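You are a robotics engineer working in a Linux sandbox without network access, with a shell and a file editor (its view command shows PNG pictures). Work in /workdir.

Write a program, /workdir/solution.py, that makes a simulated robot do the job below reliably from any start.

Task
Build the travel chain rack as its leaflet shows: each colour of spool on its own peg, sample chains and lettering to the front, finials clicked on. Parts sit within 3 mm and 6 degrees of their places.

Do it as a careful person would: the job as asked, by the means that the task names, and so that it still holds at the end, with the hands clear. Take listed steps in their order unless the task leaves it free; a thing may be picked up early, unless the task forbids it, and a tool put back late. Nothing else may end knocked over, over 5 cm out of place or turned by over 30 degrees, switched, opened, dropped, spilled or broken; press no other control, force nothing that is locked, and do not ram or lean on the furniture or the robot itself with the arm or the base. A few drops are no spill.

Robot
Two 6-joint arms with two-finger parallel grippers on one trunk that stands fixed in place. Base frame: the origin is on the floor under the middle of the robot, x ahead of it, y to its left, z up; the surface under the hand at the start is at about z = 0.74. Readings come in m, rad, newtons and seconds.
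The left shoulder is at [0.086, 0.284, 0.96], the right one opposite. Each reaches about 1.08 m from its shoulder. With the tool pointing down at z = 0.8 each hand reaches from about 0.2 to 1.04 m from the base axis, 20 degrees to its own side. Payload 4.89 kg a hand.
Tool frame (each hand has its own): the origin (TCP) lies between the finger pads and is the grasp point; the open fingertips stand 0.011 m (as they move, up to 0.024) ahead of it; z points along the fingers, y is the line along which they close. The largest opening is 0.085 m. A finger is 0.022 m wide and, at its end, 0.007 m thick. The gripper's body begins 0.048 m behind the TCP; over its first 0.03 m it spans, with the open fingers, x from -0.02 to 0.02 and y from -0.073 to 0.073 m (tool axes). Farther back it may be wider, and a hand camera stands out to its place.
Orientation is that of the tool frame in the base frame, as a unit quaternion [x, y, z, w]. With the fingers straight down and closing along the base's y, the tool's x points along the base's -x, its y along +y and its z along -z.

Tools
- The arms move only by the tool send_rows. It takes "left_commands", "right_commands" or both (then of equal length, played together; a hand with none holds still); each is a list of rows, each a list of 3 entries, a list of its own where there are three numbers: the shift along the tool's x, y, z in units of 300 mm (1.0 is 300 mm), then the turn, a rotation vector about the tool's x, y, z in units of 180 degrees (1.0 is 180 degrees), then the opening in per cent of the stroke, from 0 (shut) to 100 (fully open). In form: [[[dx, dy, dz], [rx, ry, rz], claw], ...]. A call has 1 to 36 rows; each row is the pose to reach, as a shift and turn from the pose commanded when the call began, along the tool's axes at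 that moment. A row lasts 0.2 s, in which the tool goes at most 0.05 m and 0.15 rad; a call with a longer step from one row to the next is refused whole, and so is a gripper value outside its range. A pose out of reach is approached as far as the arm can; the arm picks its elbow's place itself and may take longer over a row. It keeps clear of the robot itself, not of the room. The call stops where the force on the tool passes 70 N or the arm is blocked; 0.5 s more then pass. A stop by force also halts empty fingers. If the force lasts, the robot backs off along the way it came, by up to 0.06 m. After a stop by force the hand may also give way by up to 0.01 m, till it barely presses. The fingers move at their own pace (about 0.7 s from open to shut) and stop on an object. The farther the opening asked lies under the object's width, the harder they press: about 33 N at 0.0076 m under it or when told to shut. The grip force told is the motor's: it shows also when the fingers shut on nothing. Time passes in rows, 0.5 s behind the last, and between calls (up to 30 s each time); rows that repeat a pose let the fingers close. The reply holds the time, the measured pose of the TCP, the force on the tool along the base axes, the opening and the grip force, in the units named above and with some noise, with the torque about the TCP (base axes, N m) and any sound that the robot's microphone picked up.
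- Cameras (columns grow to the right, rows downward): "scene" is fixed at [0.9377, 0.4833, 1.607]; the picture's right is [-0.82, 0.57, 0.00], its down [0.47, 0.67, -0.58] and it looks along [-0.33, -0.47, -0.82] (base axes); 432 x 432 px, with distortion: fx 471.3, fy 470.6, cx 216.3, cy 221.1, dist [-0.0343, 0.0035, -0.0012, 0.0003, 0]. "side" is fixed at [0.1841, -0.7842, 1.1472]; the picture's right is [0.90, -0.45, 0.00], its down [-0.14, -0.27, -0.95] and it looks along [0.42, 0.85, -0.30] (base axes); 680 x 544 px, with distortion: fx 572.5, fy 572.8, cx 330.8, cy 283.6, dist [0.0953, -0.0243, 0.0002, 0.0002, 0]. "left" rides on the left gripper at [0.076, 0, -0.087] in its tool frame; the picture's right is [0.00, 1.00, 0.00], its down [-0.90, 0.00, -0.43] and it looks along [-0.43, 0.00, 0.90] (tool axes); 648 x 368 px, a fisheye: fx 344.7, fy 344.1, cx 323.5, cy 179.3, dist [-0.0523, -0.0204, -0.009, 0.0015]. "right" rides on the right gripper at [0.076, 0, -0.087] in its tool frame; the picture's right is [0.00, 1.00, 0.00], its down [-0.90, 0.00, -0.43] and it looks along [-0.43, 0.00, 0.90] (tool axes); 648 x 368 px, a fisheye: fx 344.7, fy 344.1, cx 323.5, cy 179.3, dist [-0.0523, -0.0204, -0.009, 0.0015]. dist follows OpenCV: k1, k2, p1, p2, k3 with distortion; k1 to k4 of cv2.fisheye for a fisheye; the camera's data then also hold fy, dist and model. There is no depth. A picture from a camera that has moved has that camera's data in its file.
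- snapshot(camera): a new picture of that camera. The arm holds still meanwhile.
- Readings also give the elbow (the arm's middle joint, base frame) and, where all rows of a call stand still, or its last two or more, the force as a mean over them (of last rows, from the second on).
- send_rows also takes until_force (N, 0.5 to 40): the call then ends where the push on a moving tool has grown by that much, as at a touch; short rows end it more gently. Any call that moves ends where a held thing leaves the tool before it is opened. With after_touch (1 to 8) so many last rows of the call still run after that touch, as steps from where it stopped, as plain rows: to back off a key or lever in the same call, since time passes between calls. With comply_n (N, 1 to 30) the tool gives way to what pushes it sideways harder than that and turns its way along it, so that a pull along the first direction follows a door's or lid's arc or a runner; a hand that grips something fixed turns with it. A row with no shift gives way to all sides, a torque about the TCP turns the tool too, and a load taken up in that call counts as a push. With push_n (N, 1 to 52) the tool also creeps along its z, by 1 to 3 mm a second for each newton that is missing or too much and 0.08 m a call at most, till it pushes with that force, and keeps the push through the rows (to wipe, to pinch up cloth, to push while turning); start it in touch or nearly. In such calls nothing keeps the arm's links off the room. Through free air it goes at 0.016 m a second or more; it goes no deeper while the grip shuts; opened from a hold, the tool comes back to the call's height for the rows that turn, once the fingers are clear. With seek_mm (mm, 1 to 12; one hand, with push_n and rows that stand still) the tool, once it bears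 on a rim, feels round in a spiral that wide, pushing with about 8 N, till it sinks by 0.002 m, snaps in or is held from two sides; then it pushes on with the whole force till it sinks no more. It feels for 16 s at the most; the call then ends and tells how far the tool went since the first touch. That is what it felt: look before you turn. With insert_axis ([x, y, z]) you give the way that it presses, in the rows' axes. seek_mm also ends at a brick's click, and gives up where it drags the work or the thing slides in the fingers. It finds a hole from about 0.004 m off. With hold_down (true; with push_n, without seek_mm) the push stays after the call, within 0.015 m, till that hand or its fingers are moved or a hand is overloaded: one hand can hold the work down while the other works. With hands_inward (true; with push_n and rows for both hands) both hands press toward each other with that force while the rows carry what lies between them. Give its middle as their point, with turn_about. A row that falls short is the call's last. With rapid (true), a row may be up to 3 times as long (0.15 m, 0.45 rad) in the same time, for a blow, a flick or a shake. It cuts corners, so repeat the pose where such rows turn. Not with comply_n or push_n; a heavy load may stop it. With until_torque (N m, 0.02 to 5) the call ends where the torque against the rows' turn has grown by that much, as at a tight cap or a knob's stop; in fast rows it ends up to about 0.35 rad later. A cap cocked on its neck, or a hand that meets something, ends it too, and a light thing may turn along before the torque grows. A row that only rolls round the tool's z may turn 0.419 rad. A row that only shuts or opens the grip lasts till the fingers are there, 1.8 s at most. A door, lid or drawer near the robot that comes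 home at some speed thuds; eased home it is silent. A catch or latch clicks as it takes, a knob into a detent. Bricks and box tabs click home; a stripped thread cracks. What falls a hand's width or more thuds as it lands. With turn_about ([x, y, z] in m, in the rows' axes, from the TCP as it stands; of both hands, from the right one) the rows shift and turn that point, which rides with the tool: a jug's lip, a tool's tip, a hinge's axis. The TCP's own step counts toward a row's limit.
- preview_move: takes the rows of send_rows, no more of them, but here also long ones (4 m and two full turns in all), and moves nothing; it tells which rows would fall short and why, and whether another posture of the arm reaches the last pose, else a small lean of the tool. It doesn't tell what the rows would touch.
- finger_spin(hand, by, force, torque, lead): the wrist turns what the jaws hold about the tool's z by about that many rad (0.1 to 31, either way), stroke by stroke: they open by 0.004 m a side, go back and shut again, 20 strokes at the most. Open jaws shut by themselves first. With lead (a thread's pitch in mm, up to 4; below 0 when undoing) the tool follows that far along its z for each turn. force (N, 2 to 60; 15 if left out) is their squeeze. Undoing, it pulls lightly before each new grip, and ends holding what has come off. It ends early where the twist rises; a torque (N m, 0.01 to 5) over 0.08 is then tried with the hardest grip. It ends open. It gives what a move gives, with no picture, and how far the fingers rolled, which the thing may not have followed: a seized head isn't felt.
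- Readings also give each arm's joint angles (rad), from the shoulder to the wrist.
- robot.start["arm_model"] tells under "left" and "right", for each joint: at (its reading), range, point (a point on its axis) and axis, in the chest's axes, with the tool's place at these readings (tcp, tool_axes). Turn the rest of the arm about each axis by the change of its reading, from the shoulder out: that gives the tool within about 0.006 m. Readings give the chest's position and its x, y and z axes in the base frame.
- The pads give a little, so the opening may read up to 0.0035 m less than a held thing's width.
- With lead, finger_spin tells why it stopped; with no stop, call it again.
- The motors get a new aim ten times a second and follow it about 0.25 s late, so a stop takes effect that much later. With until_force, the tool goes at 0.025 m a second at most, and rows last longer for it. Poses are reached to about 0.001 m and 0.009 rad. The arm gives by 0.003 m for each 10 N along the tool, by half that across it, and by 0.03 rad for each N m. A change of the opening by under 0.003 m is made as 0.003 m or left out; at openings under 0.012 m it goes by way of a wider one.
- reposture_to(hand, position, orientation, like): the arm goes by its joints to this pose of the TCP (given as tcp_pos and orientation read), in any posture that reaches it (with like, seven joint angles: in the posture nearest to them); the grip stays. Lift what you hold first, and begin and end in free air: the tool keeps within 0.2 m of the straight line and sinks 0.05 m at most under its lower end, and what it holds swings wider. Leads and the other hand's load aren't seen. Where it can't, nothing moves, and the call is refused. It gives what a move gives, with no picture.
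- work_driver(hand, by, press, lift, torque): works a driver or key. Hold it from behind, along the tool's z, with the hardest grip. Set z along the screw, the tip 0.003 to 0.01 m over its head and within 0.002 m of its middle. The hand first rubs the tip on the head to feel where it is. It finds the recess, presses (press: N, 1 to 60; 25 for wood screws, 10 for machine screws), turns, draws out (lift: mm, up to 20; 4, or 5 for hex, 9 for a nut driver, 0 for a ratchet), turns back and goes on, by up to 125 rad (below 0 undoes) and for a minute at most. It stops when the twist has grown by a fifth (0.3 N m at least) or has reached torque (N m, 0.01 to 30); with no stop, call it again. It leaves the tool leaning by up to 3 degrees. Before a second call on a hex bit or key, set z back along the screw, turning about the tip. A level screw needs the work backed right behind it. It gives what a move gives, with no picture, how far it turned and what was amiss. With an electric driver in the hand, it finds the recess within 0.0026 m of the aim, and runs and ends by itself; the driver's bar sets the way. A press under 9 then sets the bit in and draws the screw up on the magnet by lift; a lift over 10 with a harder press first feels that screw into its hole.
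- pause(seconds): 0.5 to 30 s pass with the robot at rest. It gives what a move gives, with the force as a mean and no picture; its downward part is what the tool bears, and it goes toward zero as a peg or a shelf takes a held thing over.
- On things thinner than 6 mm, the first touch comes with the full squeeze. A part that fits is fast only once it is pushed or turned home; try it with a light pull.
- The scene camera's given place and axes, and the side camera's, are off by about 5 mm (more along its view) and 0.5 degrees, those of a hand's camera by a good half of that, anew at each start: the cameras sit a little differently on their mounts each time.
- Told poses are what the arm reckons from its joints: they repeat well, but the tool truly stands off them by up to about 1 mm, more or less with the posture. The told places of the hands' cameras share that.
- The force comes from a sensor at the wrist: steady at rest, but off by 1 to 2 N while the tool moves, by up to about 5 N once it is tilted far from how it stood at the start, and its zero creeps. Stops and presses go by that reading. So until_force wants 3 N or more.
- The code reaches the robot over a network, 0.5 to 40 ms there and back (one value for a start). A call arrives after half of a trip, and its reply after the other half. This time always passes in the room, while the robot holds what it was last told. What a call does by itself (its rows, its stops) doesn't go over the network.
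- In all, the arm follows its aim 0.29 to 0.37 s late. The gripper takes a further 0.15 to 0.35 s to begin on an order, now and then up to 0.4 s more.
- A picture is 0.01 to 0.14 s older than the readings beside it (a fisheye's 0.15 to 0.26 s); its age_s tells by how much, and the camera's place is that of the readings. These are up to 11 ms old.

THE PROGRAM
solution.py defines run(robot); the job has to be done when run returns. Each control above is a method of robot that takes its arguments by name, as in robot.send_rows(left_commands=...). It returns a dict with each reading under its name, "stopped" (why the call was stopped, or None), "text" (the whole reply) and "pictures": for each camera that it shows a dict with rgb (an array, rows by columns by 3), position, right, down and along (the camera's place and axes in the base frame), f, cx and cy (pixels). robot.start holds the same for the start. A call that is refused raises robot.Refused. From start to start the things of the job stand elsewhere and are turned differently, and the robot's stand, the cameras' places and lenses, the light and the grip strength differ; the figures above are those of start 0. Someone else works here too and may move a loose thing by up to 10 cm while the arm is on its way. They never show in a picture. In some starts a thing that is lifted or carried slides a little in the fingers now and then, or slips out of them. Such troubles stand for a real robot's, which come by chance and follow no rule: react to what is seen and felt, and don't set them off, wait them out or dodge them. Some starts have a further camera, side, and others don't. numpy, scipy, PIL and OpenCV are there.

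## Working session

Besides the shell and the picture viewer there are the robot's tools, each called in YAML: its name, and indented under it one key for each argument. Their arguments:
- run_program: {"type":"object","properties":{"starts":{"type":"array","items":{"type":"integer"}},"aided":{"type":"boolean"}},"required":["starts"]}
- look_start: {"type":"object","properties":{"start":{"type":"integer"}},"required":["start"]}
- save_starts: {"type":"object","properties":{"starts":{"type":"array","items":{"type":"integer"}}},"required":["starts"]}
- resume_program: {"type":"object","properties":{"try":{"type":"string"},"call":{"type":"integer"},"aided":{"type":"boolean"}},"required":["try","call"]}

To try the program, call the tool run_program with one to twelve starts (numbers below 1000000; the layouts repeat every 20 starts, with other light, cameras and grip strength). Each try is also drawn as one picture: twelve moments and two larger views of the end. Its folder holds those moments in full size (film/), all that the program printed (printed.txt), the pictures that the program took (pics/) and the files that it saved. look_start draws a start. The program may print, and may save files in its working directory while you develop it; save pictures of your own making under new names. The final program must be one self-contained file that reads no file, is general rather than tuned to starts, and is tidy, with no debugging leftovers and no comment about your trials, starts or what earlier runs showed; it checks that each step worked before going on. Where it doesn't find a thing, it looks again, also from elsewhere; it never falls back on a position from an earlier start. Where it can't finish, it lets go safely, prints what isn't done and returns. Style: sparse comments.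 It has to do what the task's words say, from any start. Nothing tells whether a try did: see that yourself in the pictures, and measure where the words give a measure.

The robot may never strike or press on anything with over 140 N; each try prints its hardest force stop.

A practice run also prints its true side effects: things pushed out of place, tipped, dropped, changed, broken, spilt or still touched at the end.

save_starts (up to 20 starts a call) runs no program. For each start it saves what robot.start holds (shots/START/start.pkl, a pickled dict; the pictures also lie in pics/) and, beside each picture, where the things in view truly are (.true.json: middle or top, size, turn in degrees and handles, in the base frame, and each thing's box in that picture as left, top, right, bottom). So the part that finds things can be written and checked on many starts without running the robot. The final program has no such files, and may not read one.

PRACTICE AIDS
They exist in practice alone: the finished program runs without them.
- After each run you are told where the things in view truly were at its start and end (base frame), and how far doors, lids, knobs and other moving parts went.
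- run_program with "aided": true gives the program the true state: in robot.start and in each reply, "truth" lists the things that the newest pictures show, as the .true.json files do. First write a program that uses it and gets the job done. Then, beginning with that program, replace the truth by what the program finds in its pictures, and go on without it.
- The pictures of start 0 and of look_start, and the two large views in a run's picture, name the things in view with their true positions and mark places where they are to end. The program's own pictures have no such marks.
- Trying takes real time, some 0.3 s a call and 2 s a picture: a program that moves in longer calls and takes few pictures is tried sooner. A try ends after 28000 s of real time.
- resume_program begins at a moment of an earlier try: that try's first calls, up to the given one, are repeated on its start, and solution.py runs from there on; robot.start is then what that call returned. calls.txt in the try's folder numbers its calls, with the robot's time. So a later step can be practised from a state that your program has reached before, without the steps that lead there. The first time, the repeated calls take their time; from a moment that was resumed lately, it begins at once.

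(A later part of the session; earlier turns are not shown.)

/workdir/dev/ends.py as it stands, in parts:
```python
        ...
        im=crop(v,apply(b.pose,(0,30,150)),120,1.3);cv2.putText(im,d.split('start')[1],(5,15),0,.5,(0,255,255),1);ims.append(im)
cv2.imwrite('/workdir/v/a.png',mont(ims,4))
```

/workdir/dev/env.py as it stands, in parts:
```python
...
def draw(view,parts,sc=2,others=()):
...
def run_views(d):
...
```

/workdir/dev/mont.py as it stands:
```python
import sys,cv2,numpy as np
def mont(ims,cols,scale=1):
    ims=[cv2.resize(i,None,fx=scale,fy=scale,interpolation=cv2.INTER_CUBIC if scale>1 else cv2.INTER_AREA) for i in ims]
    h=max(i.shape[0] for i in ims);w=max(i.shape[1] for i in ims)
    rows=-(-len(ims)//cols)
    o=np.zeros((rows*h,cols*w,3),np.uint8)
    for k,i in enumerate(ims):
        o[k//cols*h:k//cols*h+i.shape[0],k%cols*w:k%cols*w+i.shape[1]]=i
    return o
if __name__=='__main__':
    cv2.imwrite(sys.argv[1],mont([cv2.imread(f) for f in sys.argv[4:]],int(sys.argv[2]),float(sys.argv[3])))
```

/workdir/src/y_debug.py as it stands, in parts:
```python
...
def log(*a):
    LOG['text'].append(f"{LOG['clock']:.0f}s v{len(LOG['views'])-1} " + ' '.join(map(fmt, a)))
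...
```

run_program:
  starts: [61,63,64,67,68,69,72,78]
  aided: true

```text
start 61: the program ran to its end; ended at 1083 s after 376 calls; force stops 0; side effects: none; picture: runs/013_start61/film.png
truly, at the start (base frame, m): travel rack base middle [0.693, -0.04, 0.75], turned 1.0 degrees; stepped plywood cheek middle [0.703, 0.21, 0.849], turned -90.0 degrees; stepped plywood cheek middle [0.702, 0.15, 0.849], turned -90.0 degrees; peg shelf middle [0.402, -0.181, 0.758], turned 92.0 degrees; velvet sample bar middle [0.753, -0.277, 0.766], turned -99.0 degrees; peg shelf middle [0.607, -0.284, 0.758], turned -97.0 degrees; velvet sample bar middle [0.815, -0.289, 0.766], turned -87.0 degrees; red painted spool middle [0.542, -0.016, 0.762], turned 89.0 degrees; blue painted spool middle [0.488, 0.093, 0.762], turned 113.0 degrees; yellow painted spool middle [0.512, -0.164, 0.762], turned 127.0 degrees; green painted spool middle [0.433, 0.042, 0.762], turned 82.0 degrees; black painted spool middle [0.483, 0.018, 0.762], turned -116.0 degrees; pink painted spool middle [0.507, -0.109, 0.762], turned -40.0 degrees; white painted spool middle [0.482, 0.293, 0.762], turned -14.0 degrees; purple painted spool middle [0.484, -0.035, 0.762], turned 108.0 degrees; grooved top rail middle [0.672, -0.292, 0.747], turned -88.0 degrees
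truly, at the end (base frame, m): travel rack base middle [0.693, -0.04, 0.75], turned 1.0 degrees; stepped plywood cheek middle [0.783, -0.038, 0.851], turned 1.0 degrees; stepped plywood cheek middle [0.702, 0.15, 0.849], turned -90.0 degrees; peg shelf middle [0.402, -0.181, 0.758], turned 92.0 degrees; velvet sample bar middle [0.753, -0.277, 0.766], turned -99.0 degrees; peg shelf middle [0.607, -0.284, 0.758], turned -97.0 degrees; velvet sample bar middle [0.815, -0.289, 0.766], turned -87.0 degrees; red painted spool middle [0.542, -0.016, 0.762], turned 89.0 degrees; blue painted spool middle [0.488, 0.093, 0.762], turned 113.0 degrees; yellow painted spool middle [0.512, -0.164, 0.762], turned 127.0 degrees; green painted spool middle [0.433, 0.042, 0.762], turned 82.0 degrees; black painted spool middle [0.483, 0.018, 0.762], turned -116.0 degrees; pink painted spool middle [0.507, -0.109, 0.762], turned -40.0 degrees; white painted spool middle [0.482, 0.293, 0.762], turned -14.0 degrees; purple painted spool middle [0.484, -0.035, 0.762], turned 108.0 degrees; grooved top rail middle [0.672, -0.292, 0.747], turned -88.0 degrees
DROP cheek; trying again
the cheek is not to be seen; trying again
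the cheek is not to be seen; trying again
the cheek is not to be seen; trying again
the cheek is not to be seen; trying again
the cheek is not to be seen; trying again
the cheek is not to be seen; trying again
the cheek is not to be seen; trying again
stopping: the cheek takes too many tries
not done: cheek
not done: shelf
not done: shelf
not done: black spool
not done: pink spool
not done: white spool
not done: purple spool
not done: red spool
not done: blue spool
not done: yellow spool
not done: green spool
not done: bar
not done: bar
not done: rail
not done: finial
not done: finial
not done: sign

start 63: the program ran to its end; ended at 832 s after 382 calls; force stops 0; side effects: none; picture: runs/013_start63/film.png
truly, at the start (base frame, m): travel rack base middle [0.723, -0.004, 0.75], turned 18.0 degrees; stepped plywood cheek middle [0.771, 0.248, 0.849], turned -88.0 degrees; stepped plywood cheek middle [0.774, 0.188, 0.849], turned -88.0 degrees; peg shelf middle [0.4, -0.138, 0.758], turned -89.0 degrees; velvet sample bar middle [0.741, -0.326, 0.766], turned 84.0 degrees; peg shelf middle [0.492, -0.297, 0.758], turned 89.0 degrees; velvet sample bar middle [0.875, -0.32, 0.766], turned 59.0 degrees; red painted spool middle [0.545, 0.025, 0.762], turned 84.0 degrees; blue painted spool middle [0.486, 0.214, 0.762], turned 106.0 degrees; yellow painted spool middle [0.608, -0.158, 0.762], turned -114.0 degrees; green painted spool middle [0.564, 0.212, 0.762], turned -44.0 degrees; black painted spool middle [0.623, 0.213, 0.762], turned 91.0 degrees; pink painted spool middle [0.511, -0.046, 0.762], turned 98.0 degrees; white painted spool middle [0.417, 0.236, 0.762], turned 111.0 degrees; purple painted spool middle [0.582, 0.141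, 0.762], turned 98.0 degrees; grooved top rail middle [0.623, -0.335, 0.747], turned 50.0 degrees
truly, at the end (base frame, m): travel rack base middle [0.723, -0.004, 0.75], turned 18.0 degrees; stepped plywood cheek middle [0.809, 0.024, 0.851], turned 18.0 degrees; stepped plywood cheek middle [0.638, -0.033, 0.851], turned 18.0 degrees; peg shelf middle [0.712, 0.029, 0.864], turned 19.0 degrees; velvet sample bar middle [0.742, -0.063, 0.799], turned 19.0 degrees; peg shelf middle [0.732, -0.034, 0.819], turned -161.0 degrees; velvet sample bar middle [0.721, -0.001, 0.844], turned 18.0 degrees; red painted spool middle [0.675, -0.054, 0.833], turned 57.0 degrees; blue painted spool middle [0.714, -0.041, 0.833], turned 85.0 degrees; yellow painted spool middle [0.752, -0.028, 0.833], turned -111.0 degrees; green painted spool middle [0.789, -0.015, 0.833], turned -69.0 degrees; black painted spool middle [0.655, 0.009, 0.878], turned 66.0 degrees; pink painted spool middle [0.693, 0.022, 0.878], turned 116.0 degrees; white painted spool middle [0.732, 0.035, 0.878], turned 115.0 degrees; purple painted spool middle [0.769, 0.048, 0.878], turned 146.0 degrees; grooved top rail middle [0.702, 0.058, 0.938], turned 19.0 degrees
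DROP black spool; trying again
DROP blue spool; trying again
DROP green spool; trying again
DROP sign; trying again

start 64: the program ran to its end; ended at 1290 s after 519 calls; force stops 0; side effects: none; picture: runs/013_start64/film.png
truly, at the start (base frame, m): travel rack base middle [0.808, -0.052, 0.75], turned -90.0 degrees; stepped plywood cheek middle [0.816, 0.177, 0.849], turned -89.0 degrees; stepped plywood cheek middle [0.816, 0.117, 0.849], turned -89.0 degrees; peg shelf middle [0.574, -0.277, 0.758], turned -44.0 degrees; velvet sample bar middle [0.825, -0.295, 0.766], turned -89.0 degrees; peg shelf middle [0.717, -0.292, 0.758], turned -87.0 degrees; velvet sample bar middle [0.992, -0.336, 0.766], turned 24.0 degrees; red painted spool middle [0.693, -0.024, 0.762], turned 81.0 degrees; blue painted spool middle [0.586, 0.22, 0.762], turned 55.0 degrees; yellow painted spool middle [0.592, -0.1, 0.762], turned 126.0 degrees; green painted spool middle [0.559, 0.121, 0.762], turned 106.0 degrees; black painted spool middle [0.64, 0.136, 0.762], turned -142.0 degrees; pink painted spool middle [0.669, -0.111, 0.762], turned 78.0 degrees; white painted spool middle [0.672, 0.276, 0.762], turned 117.0 degrees; purple painted spool middle [0.573, -0.038, 0.762], turned 166.0 degrees; grooved top rail middle [0.778, -0.29, 0.747], turned -92.0 degrees
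truly, at the end (base frame, m): travel rack base middle [0.808, -0.052, 0.75], turned -90.0 degrees; stepped plywood cheek middle [0.809, 0.037, 0.851], turned -90.0 degrees; stepped plywood cheek middle [0.809, -0.142, 0.851], turned -90.0 degrees; peg shelf middle [0.778, -0.052, 0.819], turned -90.0 degrees; velvet sample bar middle [0.748, -0.052, 0.799], turned -90.0 degrees; peg shelf middle [0.843, -0.052, 0.864], turned 90.0 degrees; velvet sample bar middle [0.813, -0.052, 0.844], turned -90.0 degrees; red painted spool middle [0.778, 0.008, 0.833], turned 93.0 degrees; blue painted spool middle [0.778, -0.032, 0.833], turned 30.0 degrees; yellow painted spool middle [0.778, -0.073, 0.833], turned -22.0 degrees; green painted spool middle [0.777, -0.112, 0.833], turned 121.0 degrees; black painted spool middle [0.843, 0.008, 0.878], turned 159.0 degrees; pink painted spool middle [0.844, -0.033, 0.878], turned 127.0 degrees; white painted spool middle [0.844, -0.072, 0.878], turned 98.0 degrees; purple painted spool middle [0.843, -0.113, 0.878], turned 76.0 degrees; grooved top rail middle [0.875, -0.053, 0.938], turned -90.0 degrees
DROP cheek; trying again
DROP black spool; trying again
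DROP red spool; trying again
DROP blue spool; trying again
DROP yellow spool; trying again
the green spool has been moved; trying again
DROP bar; trying again
DROP rail; trying again
DROP finial; trying again
DROP finial; trying again
there is no way to take and place the finial; trying again
there is no way to take and place the finial; trying again
there is no way to take and place the finial; trying again
there is no way to take and place the finial; trying again
there is no way to take and place the finial; trying again
there is no way to take and place the finial; trying again
there is no way to take and place the finial; trying again
there is no way to take and place the finial; trying again
stopping: the finial takes too many tries
not done: finial
not done: sign

start 67: the program ran to its end; ended at 1099 s after 493 calls; force stops 0; side effects: none; picture: runs/013_start67/film.png
truly, at the start (base frame, m): travel rack base middle [0.709, 0.03, 0.75], turned -91.0 degrees; stepped plywood cheek middle [0.695, 0.257, 0.849], turned -84.0 degrees; stepped plywood cheek middle [0.701, 0.198, 0.849], turned -84.0 degrees; peg shelf middle [0.406, 0.066, 0.758], turned -81.0 degrees; velvet sample bar middle [0.71, -0.283, 0.766], turned -91.0 degrees; peg shelf middle [0.583, -0.291, 0.758], turned -87.0 degrees; velvet sample bar middle [0.778, -0.26, 0.766], turned 94.0 degrees; red painted spool middle [0.587, 0.008, 0.762], turned 126.0 degrees; blue painted spool middle [0.469, 0.252, 0.762], turned 69.0 degrees; yellow painted spool middle [0.467, -0.144, 0.762], turned -31.0 degrees; green painted spool middle [0.536, 0.197, 0.762], turned 159.0 degrees; black painted spool middle [0.553, 0.096, 0.762], turned 63.0 degrees; pink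 painted spool middle [0.528, -0.117, 0.762], turned -56.0 degrees; white painted spool middle [0.491, 0.318, 0.762], turned 88.0 degrees; purple painted spool middle [0.479, 0.039, 0.762], turned 120.0 degrees; grooved top rail middle [0.656, -0.269, 0.747], turned -87.0 degrees
truly, at the end (base frame, m): travel rack base middle [0.709, 0.031, 0.75], turned -91.0 degrees; stepped plywood cheek middle [0.711, 0.121, 0.851], turned -91.0 degrees; stepped plywood cheek middle [0.708, -0.059, 0.851], turned -91.0 degrees; peg shelf middle [0.745, 0.03, 0.864], turned -91.0 degrees; velvet sample bar middle [0.649, 0.031, 0.799], turned -91.0 degrees; peg shelf middle [0.679, 0.031, 0.819], turned 89.0 degrees; velvet sample bar middle [0.713, 0.031, 0.844], turned -91.0 degrees; red painted spool middle [0.68, 0.091, 0.833], turned 95.0 degrees; blue painted spool middle [0.679, 0.052, 0.833], turned -24.0 degrees; yellow painted spool middle [0.679, 0.012, 0.833], turned -92.0 degrees; green painted spool middle [0.678, -0.028, 0.833], turned 51.0 degrees; black painted spool middle [0.745, 0.09, 0.878], turned 62.0 degrees; pink painted spool middle [0.746, 0.05, 0.878], turned -8.0 degrees; white painted spool middle [0.745, 0.01, 0.878], turned 35.0 degrees; purple painted spool middle [0.744, -0.03, 0.878], turned 28.0 degrees; grooved top rail middle [0.775, 0.031, 0.938], turned -91.0 degrees
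DROP cheek; trying again
DROP shelf; trying again
DROP green spool; trying again
DROP bar; trying again
DROP rail; trying again
DROP finial; trying again
DROP sign; trying again
the fingers missed the sign; trying again

start 68: the program ran to its end; ended at 1657 s after 628 calls; force stops 0; side effects: none; picture: runs/013_start68/film.png
truly, at the start (base frame, m): travel rack base middle [0.698, 0.111, 0.75], turned -90.0 degrees; stepped plywood cheek middle [0.74, 0.351, 0.849], turned -94.0 degrees; stepped plywood cheek middle [0.736, 0.291, 0.849], turned -94.0 degrees; peg shelf middle [0.485, 0.062, 0.758], turned 83.0 degrees; velvet sample bar middle [0.73, -0.151, 0.766], turned -91.0 degrees; peg shelf middle [0.534, -0.162, 0.758], turned 153.0 degrees; velvet sample bar middle [0.856, -0.257, 0.766], turned -77.0 degrees; red painted spool middle [0.551, 0.128, 0.762], turned 80.0 degrees; blue painted spool middle [0.473, 0.256, 0.762], turned 66.0 degrees; yellow painted spool middle [0.613, -0.042, 0.762], turned -71.0 degrees; green painted spool middle [0.561, 0.312, 0.762], turned 82.0 degrees; black painted spool middle [0.555, 0.266, 0.762], turned 88.0 degrees; pink painted spool middle [0.587, 0.012, 0.762], turned 87.0 degrees; white painted spool middle [0.457, 0.388, 0.762], turned 90.0 degrees; purple painted spool middle [0.531, 0.214, 0.762], turned 70.0 degrees; grooved top rail middle [0.682, -0.157, 0.747], turned -95.0 degrees
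truly, at the end (base frame, m): travel rack base middle [0.698, 0.111, 0.75], turned -90.0 degrees; stepped plywood cheek middle [0.699, 0.021, 0.851], turned -90.0 degrees; stepped plywood cheek middle [0.699, 0.201, 0.851], turned -90.0 degrees; peg shelf middle [0.734, 0.11, 0.864], turned 90.0 degrees; velvet sample bar middle [0.703, 0.111, 0.844], turned -90.0 degrees; peg shelf middle [0.668, 0.11, 0.819], turned 90.0 degrees; velvet sample bar middle [0.638, 0.11, 0.799], turned -90.0 degrees; red painted spool middle [0.668, 0.17, 0.833], turned 96.0 degrees; blue painted spool middle [0.668, 0.13, 0.833], turned 159.0 degrees; yellow painted spool middle [0.669, 0.09, 0.833], turned -12.0 degrees; green painted spool middle [0.669, 0.05, 0.833], turned 127.0 degrees; black painted spool middle [0.734, 0.17, 0.878], turned 74.0 degrees; pink painted spool middle [0.734, 0.13, 0.878], turned 54.0 degrees; white painted spool middle [0.734, 0.09, 0.878], turned 9.0 degrees; purple painted spool middle [0.735, 0.051, 0.878], turned -35.0 degrees; grooved top rail middle [0.765, 0.11, 0.938], turned 90.0 degrees
DROP shelf; trying again
DROP purple spool; trying again
DROP blue spool; trying again
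DROP rail; trying again
DROP finial; trying again
the finial is not to be seen; trying again
the finial has been moved; trying again
the finial is not to be seen; trying again
the finial is not to be seen; trying again
the finial is not to be seen; trying again
the finial is not to be seen; trying again
stopping: the finial takes too many tries
not done: finial
not done: sign

start 69: the program ran to its end; ended at 1068 s after 437 calls; force stops 0; side effects: none; picture: runs/013_start69/film.png
truly, at the start (base frame, m): travel rack base middle [0.762, 0.006, 0.75], turned -99.0 degrees; stepped plywood cheek middle [0.816, 0.255, 0.849], turned -82.0 degrees; stepped plywood cheek middle [0.824, 0.195, 0.849], turned -82.0 degrees; peg shelf middle [0.471, -0.194, 0.758], turned 89.0 degrees; velvet sample bar middle [0.809, -0.284, 0.766], turned -95.0 degrees; peg shelf middle [0.577, -0.359, 0.758], turned -109.0 degrees; velvet sample bar middle [0.963, -0.295, 0.766], turned -37.0 degrees; red painted spool middle [0.614, 0.015, 0.762], turned 117.0 degrees; blue painted spool middle [0.552, 0.148, 0.762], turned -127.0 degrees; yellow painted spool middle [0.561, -0.131, 0.762], turned 20.0 degrees; green painted spool middle [0.495, 0.143, 0.762], turned 85.0 degrees; black painted spool middle [0.622, 0.16, 0.762], turned 65.0 degrees; pink painted spool middle [0.568, -0.054, 0.762], turned 106.0 degrees; white painted spool middle [0.538, 0.33, 0.762], turned 44.0 degrees; purple painted spool middle [0.603, 0.084, 0.762], turned 118.0 degrees; grooved top rail middle [0.76, -0.243, 0.747], turned -87.0 degrees
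truly, at the end (base frame, m): travel rack base middle [0.762, 0.006, 0.75], turned -99.0 degrees; stepped plywood cheek middle [0.747, -0.082, 0.851], turned -99.0 degrees; stepped plywood cheek middle [0.776, 0.095, 0.851], turned -99.0 degrees; peg shelf middle [0.731, 0.011, 0.819], turned 81.0 degrees; velvet sample bar middle [0.809, -0.284, 0.766], turned -95.0 degrees; peg shelf middle [0.796, 0.0, 0.864], turned -99.0 degrees; velvet sample bar middle [0.963, -0.295, 0.766], turned -37.0 degrees; red painted spool middle [0.614, 0.015, 0.762], turned 117.0 degrees; blue painted spool middle [0.552, 0.148, 0.762], turned -127.0 degrees; yellow painted spool middle [0.561, -0.131, 0.762], turned 20.0 degrees; green painted spool middle [0.495, 0.143, 0.762], turned 85.0 degrees; black painted spool middle [0.795, 0.065, 0.774], turned -9.0 degrees; pink painted spool middle [0.568, -0.054, 0.762], turned 106.0 degrees; white painted spool middle [0.538, 0.33, 0.762], turned 44.0 degrees; purple painted spool middle [0.603, 0.084, 0.762], turned 118.0 degrees; grooved top rail middle [0.76, -0.243, 0.747], turned -87.0 degrees
DROP shelf; trying again
DROP black spool; trying again
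the black spool is not to be seen; trying again
the black spool is not to be seen; trying again
the black spool is not to be seen; trying again
the black spool is not to be seen; trying again
the black spool is not to be seen; trying again
the black spool is not to be seen; trying again
the black spool is not to be seen; trying again
stopping: the spool takes too many tries
not done: black spool
not done: pink spool
not done: white spool
not done: purple spool
not done: red spool
not done: blue spool
not done: yellow spool
not done: green spool
not done: bar
not done: bar
not done: rail
not done: finial
not done: finial
not done: sign

start 72: the program ran to its end; ended at 1036 s after 484 calls; force stops 0; side effects: none; picture: runs/013_start72/film.png
truly, at the start (base frame, m): travel rack base middle [0.711, 0.1, 0.75], turned 171.0 degrees; stepped plywood cheek middle [0.758, 0.335, 0.849], turned -85.0 degrees; stepped plywood cheek middle [0.763, 0.276, 0.849], turned -85.0 degrees; peg shelf middle [0.622, -0.185, 0.758], turned -91.0 degrees; velvet sample bar middle [0.757, -0.174, 0.766], turned -101.0 degrees; peg shelf middle [0.488, -0.168, 0.758], turned -135.0 degrees; velvet sample bar middle [0.814, -0.17, 0.766], turned -89.0 degrees; red painted spool middle [0.518, 0.133, 0.762], turned 99.0 degrees; blue painted spool middle [0.604, 0.261, 0.762], turned 57.0 degrees; yellow painted spool middle [0.531, 0.025, 0.762], turned 85.0 degrees; green painted spool middle [0.442, 0.23, 0.762], turned 111.0 degrees; black painted spool middle [0.537, 0.239, 0.762], turned 66.0 degrees; pink painted spool middle [0.538, 0.071, 0.762], turned 173.0 degrees; white painted spool middle [0.465, 0.317, 0.762], turned 93.0 degrees; purple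 painted spool middle [0.555, 0.187, 0.762], turned 59.0 degrees; grooved top rail middle [0.678, -0.164, 0.747], turned -94.0 degrees
truly, at the end (base frame, m): travel rack base middle [0.711, 0.1, 0.75], turned 171.0 degrees; stepped plywood cheek middle [0.622, 0.114, 0.851], turned 171.0 degrees; stepped plywood cheek middle [0.8, 0.086, 0.851], turned 171.0 degrees; peg shelf middle [0.706, 0.065, 0.864], turned -9.0 degrees; velvet sample bar middle [0.757, -0.174, 0.766], turned -101.0 degrees; peg shelf middle [0.716, 0.131, 0.819], turned 171.0 degrees; velvet sample bar middle [0.814, -0.17, 0.766], turned -89.0 degrees; red painted spool middle [0.518, 0.133, 0.762], turned 99.0 degrees; blue painted spool middle [0.604, 0.261, 0.762], turned 57.0 degrees; yellow painted spool middle [0.531, 0.025, 0.762], turned 85.0 degrees; green painted spool middle [0.442, 0.23, 0.762], turned 111.0 degrees; black painted spool middle [0.765, 0.056, 0.878], turned 56.0 degrees; pink painted spool middle [0.726, 0.062, 0.878], turned 119.0 degrees; white painted spool middle [0.687, 0.068, 0.878], turned 90.0 degrees; purple painted spool middle [0.54, 0.186, 0.753], turned 65.0 degrees; grooved top rail middle [0.678, -0.164, 0.747], turned -94.0 degrees
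DROP shelf; trying again
DROP white spool; trying again
DROP purple spool; trying again
the purple spool is not to be seen; trying again
the purple spool is not to be seen; trying again
the purple spool is not to be seen; trying again
the purple spool is not to be seen; trying again
the purple spool is not to be seen; trying again
the purple spool is not to be seen; trying again
the purple spool is not to be seen; trying again
stopping: the spool takes too many tries
not done: purple spool
not done: red spool
not done: blue spool
not done: yellow spool
not done: green spool
not done: bar
not done: bar
not done: rail
not done: finial
not done: finial
not done: sign

start 78: the program ran to its end; ended at 1121 s after 449 calls; force stops 0; side effects: none; picture: runs/013_start78/film.png
truly, at the start (base frame, m): travel rack base middle [0.695, 0.011, 0.75], turned -94.0 degrees; stepped plywood cheek middle [0.744, 0.236, 0.849], turned -97.0 degrees; stepped plywood cheek middle [0.736, 0.176, 0.849], turned -97.0 degrees; peg shelf middle [0.579, -0.255, 0.758], turned -92.0 degrees; velvet sample bar middle [0.751, -0.276, 0.766], turned -104.0 degrees; peg shelf middle [0.48, -0.27, 0.758], turned 74.0 degrees; velvet sample bar middle [0.817, -0.185, 0.766], turned -93.0 degrees; red painted spool middle [0.541, 0.04, 0.762], turned 88.0 degrees; blue painted spool middle [0.471, 0.261, 0.762], turned 80.0 degrees; yellow painted spool middle [0.491, -0.074, 0.762], turned 40.0 degrees; green painted spool middle [0.455, 0.088, 0.762], turned -158.0 degrees; black painted spool middle [0.576, 0.158, 0.762], turned 97.0 degrees; pink painted spool middle [0.553, -0.026, 0.762], turned 31.0 degrees; white painted spool middle [0.645, 0.363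, 0.762], turned 101.0 degrees; purple painted spool middle [0.534, 0.091, 0.762], turned 95.0 degrees; grooved top rail middle [0.682, -0.278, 0.747], turned -89.0 degrees
truly, at the end (base frame, m): travel rack base middle [0.695, 0.011, 0.75], turned -94.0 degrees; stepped plywood cheek middle [0.688, -0.079, 0.851], turned -94.0 degrees; stepped plywood cheek middle [0.701, 0.101, 0.851], turned -94.0 degrees; peg shelf middle [0.664, 0.012, 0.819], turned -94.0 degrees; velvet sample bar middle [0.751, -0.276, 0.766], turned -104.0 degrees; peg shelf middle [0.729, 0.008, 0.864], turned 86.0 degrees; velvet sample bar middle [0.817, -0.185, 0.766], turned -93.0 degrees; red painted spool middle [0.541, 0.04, 0.762], turned 88.0 degrees; blue painted spool middle [0.471, 0.261, 0.762], turned 80.0 degrees; yellow painted spool middle [0.491, -0.074, 0.762], turned 40.0 degrees; green painted spool middle [0.455, 0.088, 0.762], turned -158.0 degrees; black painted spool middle [0.734, 0.068, 0.878], turned 138.0 degrees; pink painted spool middle [0.731, 0.029, 0.878], turned 4.0 degrees; white painted spool middle [0.656, 0.289, 0.766], turned 140.0 degrees; purple painted spool middle [0.534, 0.091, 0.762], turned 95.0 degrees; grooved top rail middle [0.682, -0.278, 0.747], turned -89.0 degrees
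DROP white spool; trying again
the white spool is not to be seen; trying again
the white spool is not to be seen; trying again
the white spool is not to be seen; trying again
the white spool is not to be seen; trying again
the white spool is not to be seen; trying again
the white spool is not to be seen; trying again
the white spool is not to be seen; trying again
stopping: the spool takes too many tries
not done: white spool
not done: purple spool
not done: red spool
not done: blue spool
not done: yellow spool
not done: green spool
not done: bar
not done: bar
not done: rail
not done: finial
not done: finial
not done: sign
```

```bash
cd /workdir && export OMP_NUM_THREADS=1 && cat > dev/drops.py <<'E'
import sys,glob,re
for f in sorted(glob.glob(f'/workdir/runs/{sys.argv[1]}/log.txt')):
    L=[l.rstrip() for l in open(f) if '   move' not in l]
    for i,l in enumerate(L):
        if '== DROP' in l or 'slipped out' in l:
            out=[]
            for m in L[i+1:]:
                if '== plan' in m: out.append('PLAN '+' '.join(m.split('plan')[1].split(' to ')[0].split())+(' table' if 'to None' in m else '')+(' HAND' if m.count('(c')>2 else '')+' c'+m.split('cost ')[1][:3]);break
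                if 'TROUBLE' in m and 'DROP' not in m: out.append(m.split('TROUBLE')[1][:40]);break
                if 'refind' in m or 'hunted' in m:
                    c=re.findall(r"\(([-\d.]+), '\[(.*?)\]', (\d+)\)",m);c=max(c,key=lambda x:float(x[0])) if c else None
                    if len(out)<4: out.append((m.split('refind ')[1].split(' [')[0][:5] if 'refind' in m else 'H')+(f" {c[0]} {[round(float(x)) for x in c[1].split()]} t{c[2]}" if c else ' -'))
            print(f.split('/')[3][9:],l.split()[1],l.split('DROP ')[-1].split(' [')[0],'|',' | '.join(out))
E
python dev/drops.py '013_*'; grep -h pressed runs/013_*/log.txt
```

```text
61 v17 cheek 0 | cheek 0.38 [608, 390, 745] t90 | H 0.11 [677, 288, 774] t89 | cheek 0.29 [661, 627, 745] t90 | H 0.21 [714, 346, 806] t93 |  the cheek is not to be seen
63 v29 black spool 0 | black 0.9 [622, 213, 762] t0 | PLAN black spool c0.3
63 v54 blue spool 1 | blue  0.88 [502, 196, 762] t0 | PLAN blue spool c1.0
63 v67 green spool 4 | green 0.92 [632, 145, 762] t0 | PLAN green spool c0.9
63 v96 sign 6 | sign 0.33 [545, 417, 742] t90 | H 0.9 [777, 175, 761] t92 | PLAN sign HAND c2.7
64 v30 cheek 1 | cheek 0.32 [782, 390, 745] t90 | H 0.89 [814, 18, 768] t88 | PLAN cheek HAND c3.9
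64 v49 black spool 5 | black 0.79 [670, 81, 754] t90 | H 0.79 [670, 81, 754] t90 | PLAN black spool c2.8
64 v70 red spool 3 | red s 0.0 [926, -44, 762] t0 | H 0.91 [742, -6, 783] t1 | PLAN red spool c0.7
64 v79 blue spool 1 | blue  0.95 [598, 208, 762] t0 | PLAN blue spool c1.1
64 v88 yellow spool 4 | yello 0.96 [693, -96, 762] t0 | PLAN yellow spool c1.2
64 v106 bar 4 | bar 0.95 [839, -287, 747] t90 | PLAN bar c2.9
64 v121 rail 4 | rail 0.35 [799, -284, 747] t180 | H - | rail 0.49 [800, -272, 747] t180 | H 0.92 [793, -265, 782] t20 | PLAN rail c2.2
64 v143 finial 6 | finia 0.85 [814, 71, 748] t90 | PLAN finial c1.5
64 v148 finial 3 | finia 0.9 [677, 262, 748] t90 | PLAN finial table c0.2
67 v17 cheek 2 | cheek 0.3 [725, 429, 745] t90 | H 0.92 [708, 79, 766] t90 | PLAN cheek HAND c3.7
67 v32 shelf 5 | shelf 0.91 [518, 56, 758] t0 | PLAN shelf c1.7
67 v69 green spool 7 | green 0.44 [552, -70, 754] t90 | H 0.44 [552, -70, 754] t90 | green 0.66 [551, -71, 754] t90 | H 0.66 [551, -71, 754] t90 | PLAN green spool c3.0
67 v95 bar 2 | bar 0.93 [784, -240, 766] t0 | PLAN bar c2.0
67 v108 rail 0 | rail 0.98 [657, -270, 747] t0 | PLAN rail c1.0
67 v117 finial 0 | finia 0.99 [694, 324, 751] t0 | PLAN finial c1.0
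67 v130 sign 6 | sign 0.92 [695, 341, 742] t90 | PLAN sign HAND c5.5
68 v25 shelf 1 | shelf 0.95 [485, 62, 758] t0 | PLAN shelf c0.8
68 v46 purple spool 6 | purpl - | H 0.92 [637, 128, 783] t179 | PLAN purple spool c1.7
68 v59 blue spool 4 | blue  0.93 [562, 198, 762] t0 | PLAN blue spool c1.2
68 v84 rail 7 | rail 0.18 [724, -118, 747] t0 | H 0.87 [731, -69, 817] t84 | PLAN rail HAND c1.3
68 v95 finial 5 | sign 0.61 [583, 569, 742] t90 | H 0.61 [583, 569, 742] t90 | finia 0.45 [840, 585, 748] t90 | H 0.47 [704, 605, 777] t7 |  the finial is not to be seen
69 v21 shelf 5 | shelf 0.36 [763, -234, 752] t120 | H 0.88 [560, -123, 803] t0 | yello - | H -0.05 [730, -324, 955] t44 | PLAN shelf c0.8
69 v34 black spool 6 | yello 0.79 [561, -131, 762] t0 | H 0.94 [561, -130, 763] t178 | pink  0.71 [567, -54, 762] t0 | H 0.71 [567, -54, 762] t0 |  the black spool is not to be seen
72 v21 shelf 7 | shelf 0.94 [589, -37, 758] t0 | PLAN shelf c0.9
72 v42 white spool 3 | white 0.91 [543, 234, 762] t0 | PLAN white spool c0.3
72 v51 purple spool 3 | purpl - | H -0.05 [540, 187, 754] t94 | purpl 0.37 [844, -71, 754] t90 | H 0.1 [796, 14, 985] t44 |  the purple spool is not to be seen
78 v37 white spool 4 | white 0.19 [534, 68, 754] t90 | H 0.18 [566, 411, 820] t135 | white 0.42 [899, 520, 762] t0 | H 0.42 [899, 520, 762] t0 |  the white spool is not to be seen
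673s v91 pressed 22 [0.59 -0.25 -0.17] [-0.10 -0.70 2.9] ['snap']
712s v95 pressed 22 [0.36 0.40 -1.4] [-0.30 -0.40 2.6] ['snap']
1254s v158 pressed 22 [-0.34 -0.21 -0.58] [-1.4 -0.20 1.5] ['snap']
915s v125 pressed 22 [0.46 -0.33 1.4] [0.10 0.20 2.4] []
959s v129 pressed 22 [0.76 0.23 -2.4] [-0.70 -0.10 21.5] ['snap']
1075s v141 pressed 22 [0.93 -0.05 -1.2] [-0.40 -1.4 3.3] ['snap']
```

```bash
cd /workdir && export OMP_NUM_THREADS=1 && grep -B2 -A2 "915s v125 pressed" runs/013_start67/log.txt | cut -c1-200; cat > dev/show2.py <<'E'
from env import *
# cols scale run:idx,idx ...
ims=[];sc=float(sys.argv[2])
for a in sys.argv[3:]:
    d,ii=a.split(':');V=run_views(d)
    for i in map(int,ii.split(',')):
        v=V[i];im=draw(v,v.parts if sc>0 else [],abs(sc),v.parts);cv2.putText(im,f'{d[9:]} {i}',(5,15),0,.5,(0,255,255),1);ims.append(im)
cv2.imwrite('/workdir/v/a.png',mont(ims,int(sys.argv[1])))
E
python dev/show2.py 3 -0.75 013_start61:18,19,20 013_start68:96,97,98 013_start69:35,36,37 013_start72:52,53,54 013_start78:38,39,40 013_start64:149,150,151
```

```text
910s v125    move 408 r 1 [773.8 -59.6 996.1] err [-0.04 -0.63 0.03] F [0.50 -0.50 0.60] w 0.00 {'until_force': 5} 
915s v125    move 409 r 22 [774.3 -59.3 992.5] err [0.46 -0.33 15.7] F [0.10 0.20 2.4] w 0.00 {'until_force': 22} {'stopped': 'stopped in row 21 (right hand): touch'}
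915s v125 pressed 22 [0.46 -0.33 1.4] [0.10 0.20 2.4] []
916s v125    move 410 r 3 [774.2 -59.1 1006.3] err [-0.10 0.20 -1.2] F [1.1 -0.30 -0.40] w 0.00  
916s v125 == plan finial to (-90, 66, 205) cost 0.62 left [0.00 0.00 17.8] (c0.2 lean 0 open 38 drop 0 roll -98 str 430) (c0.0 lean 0 open 22 drop 0 roll 3 str 712)
```

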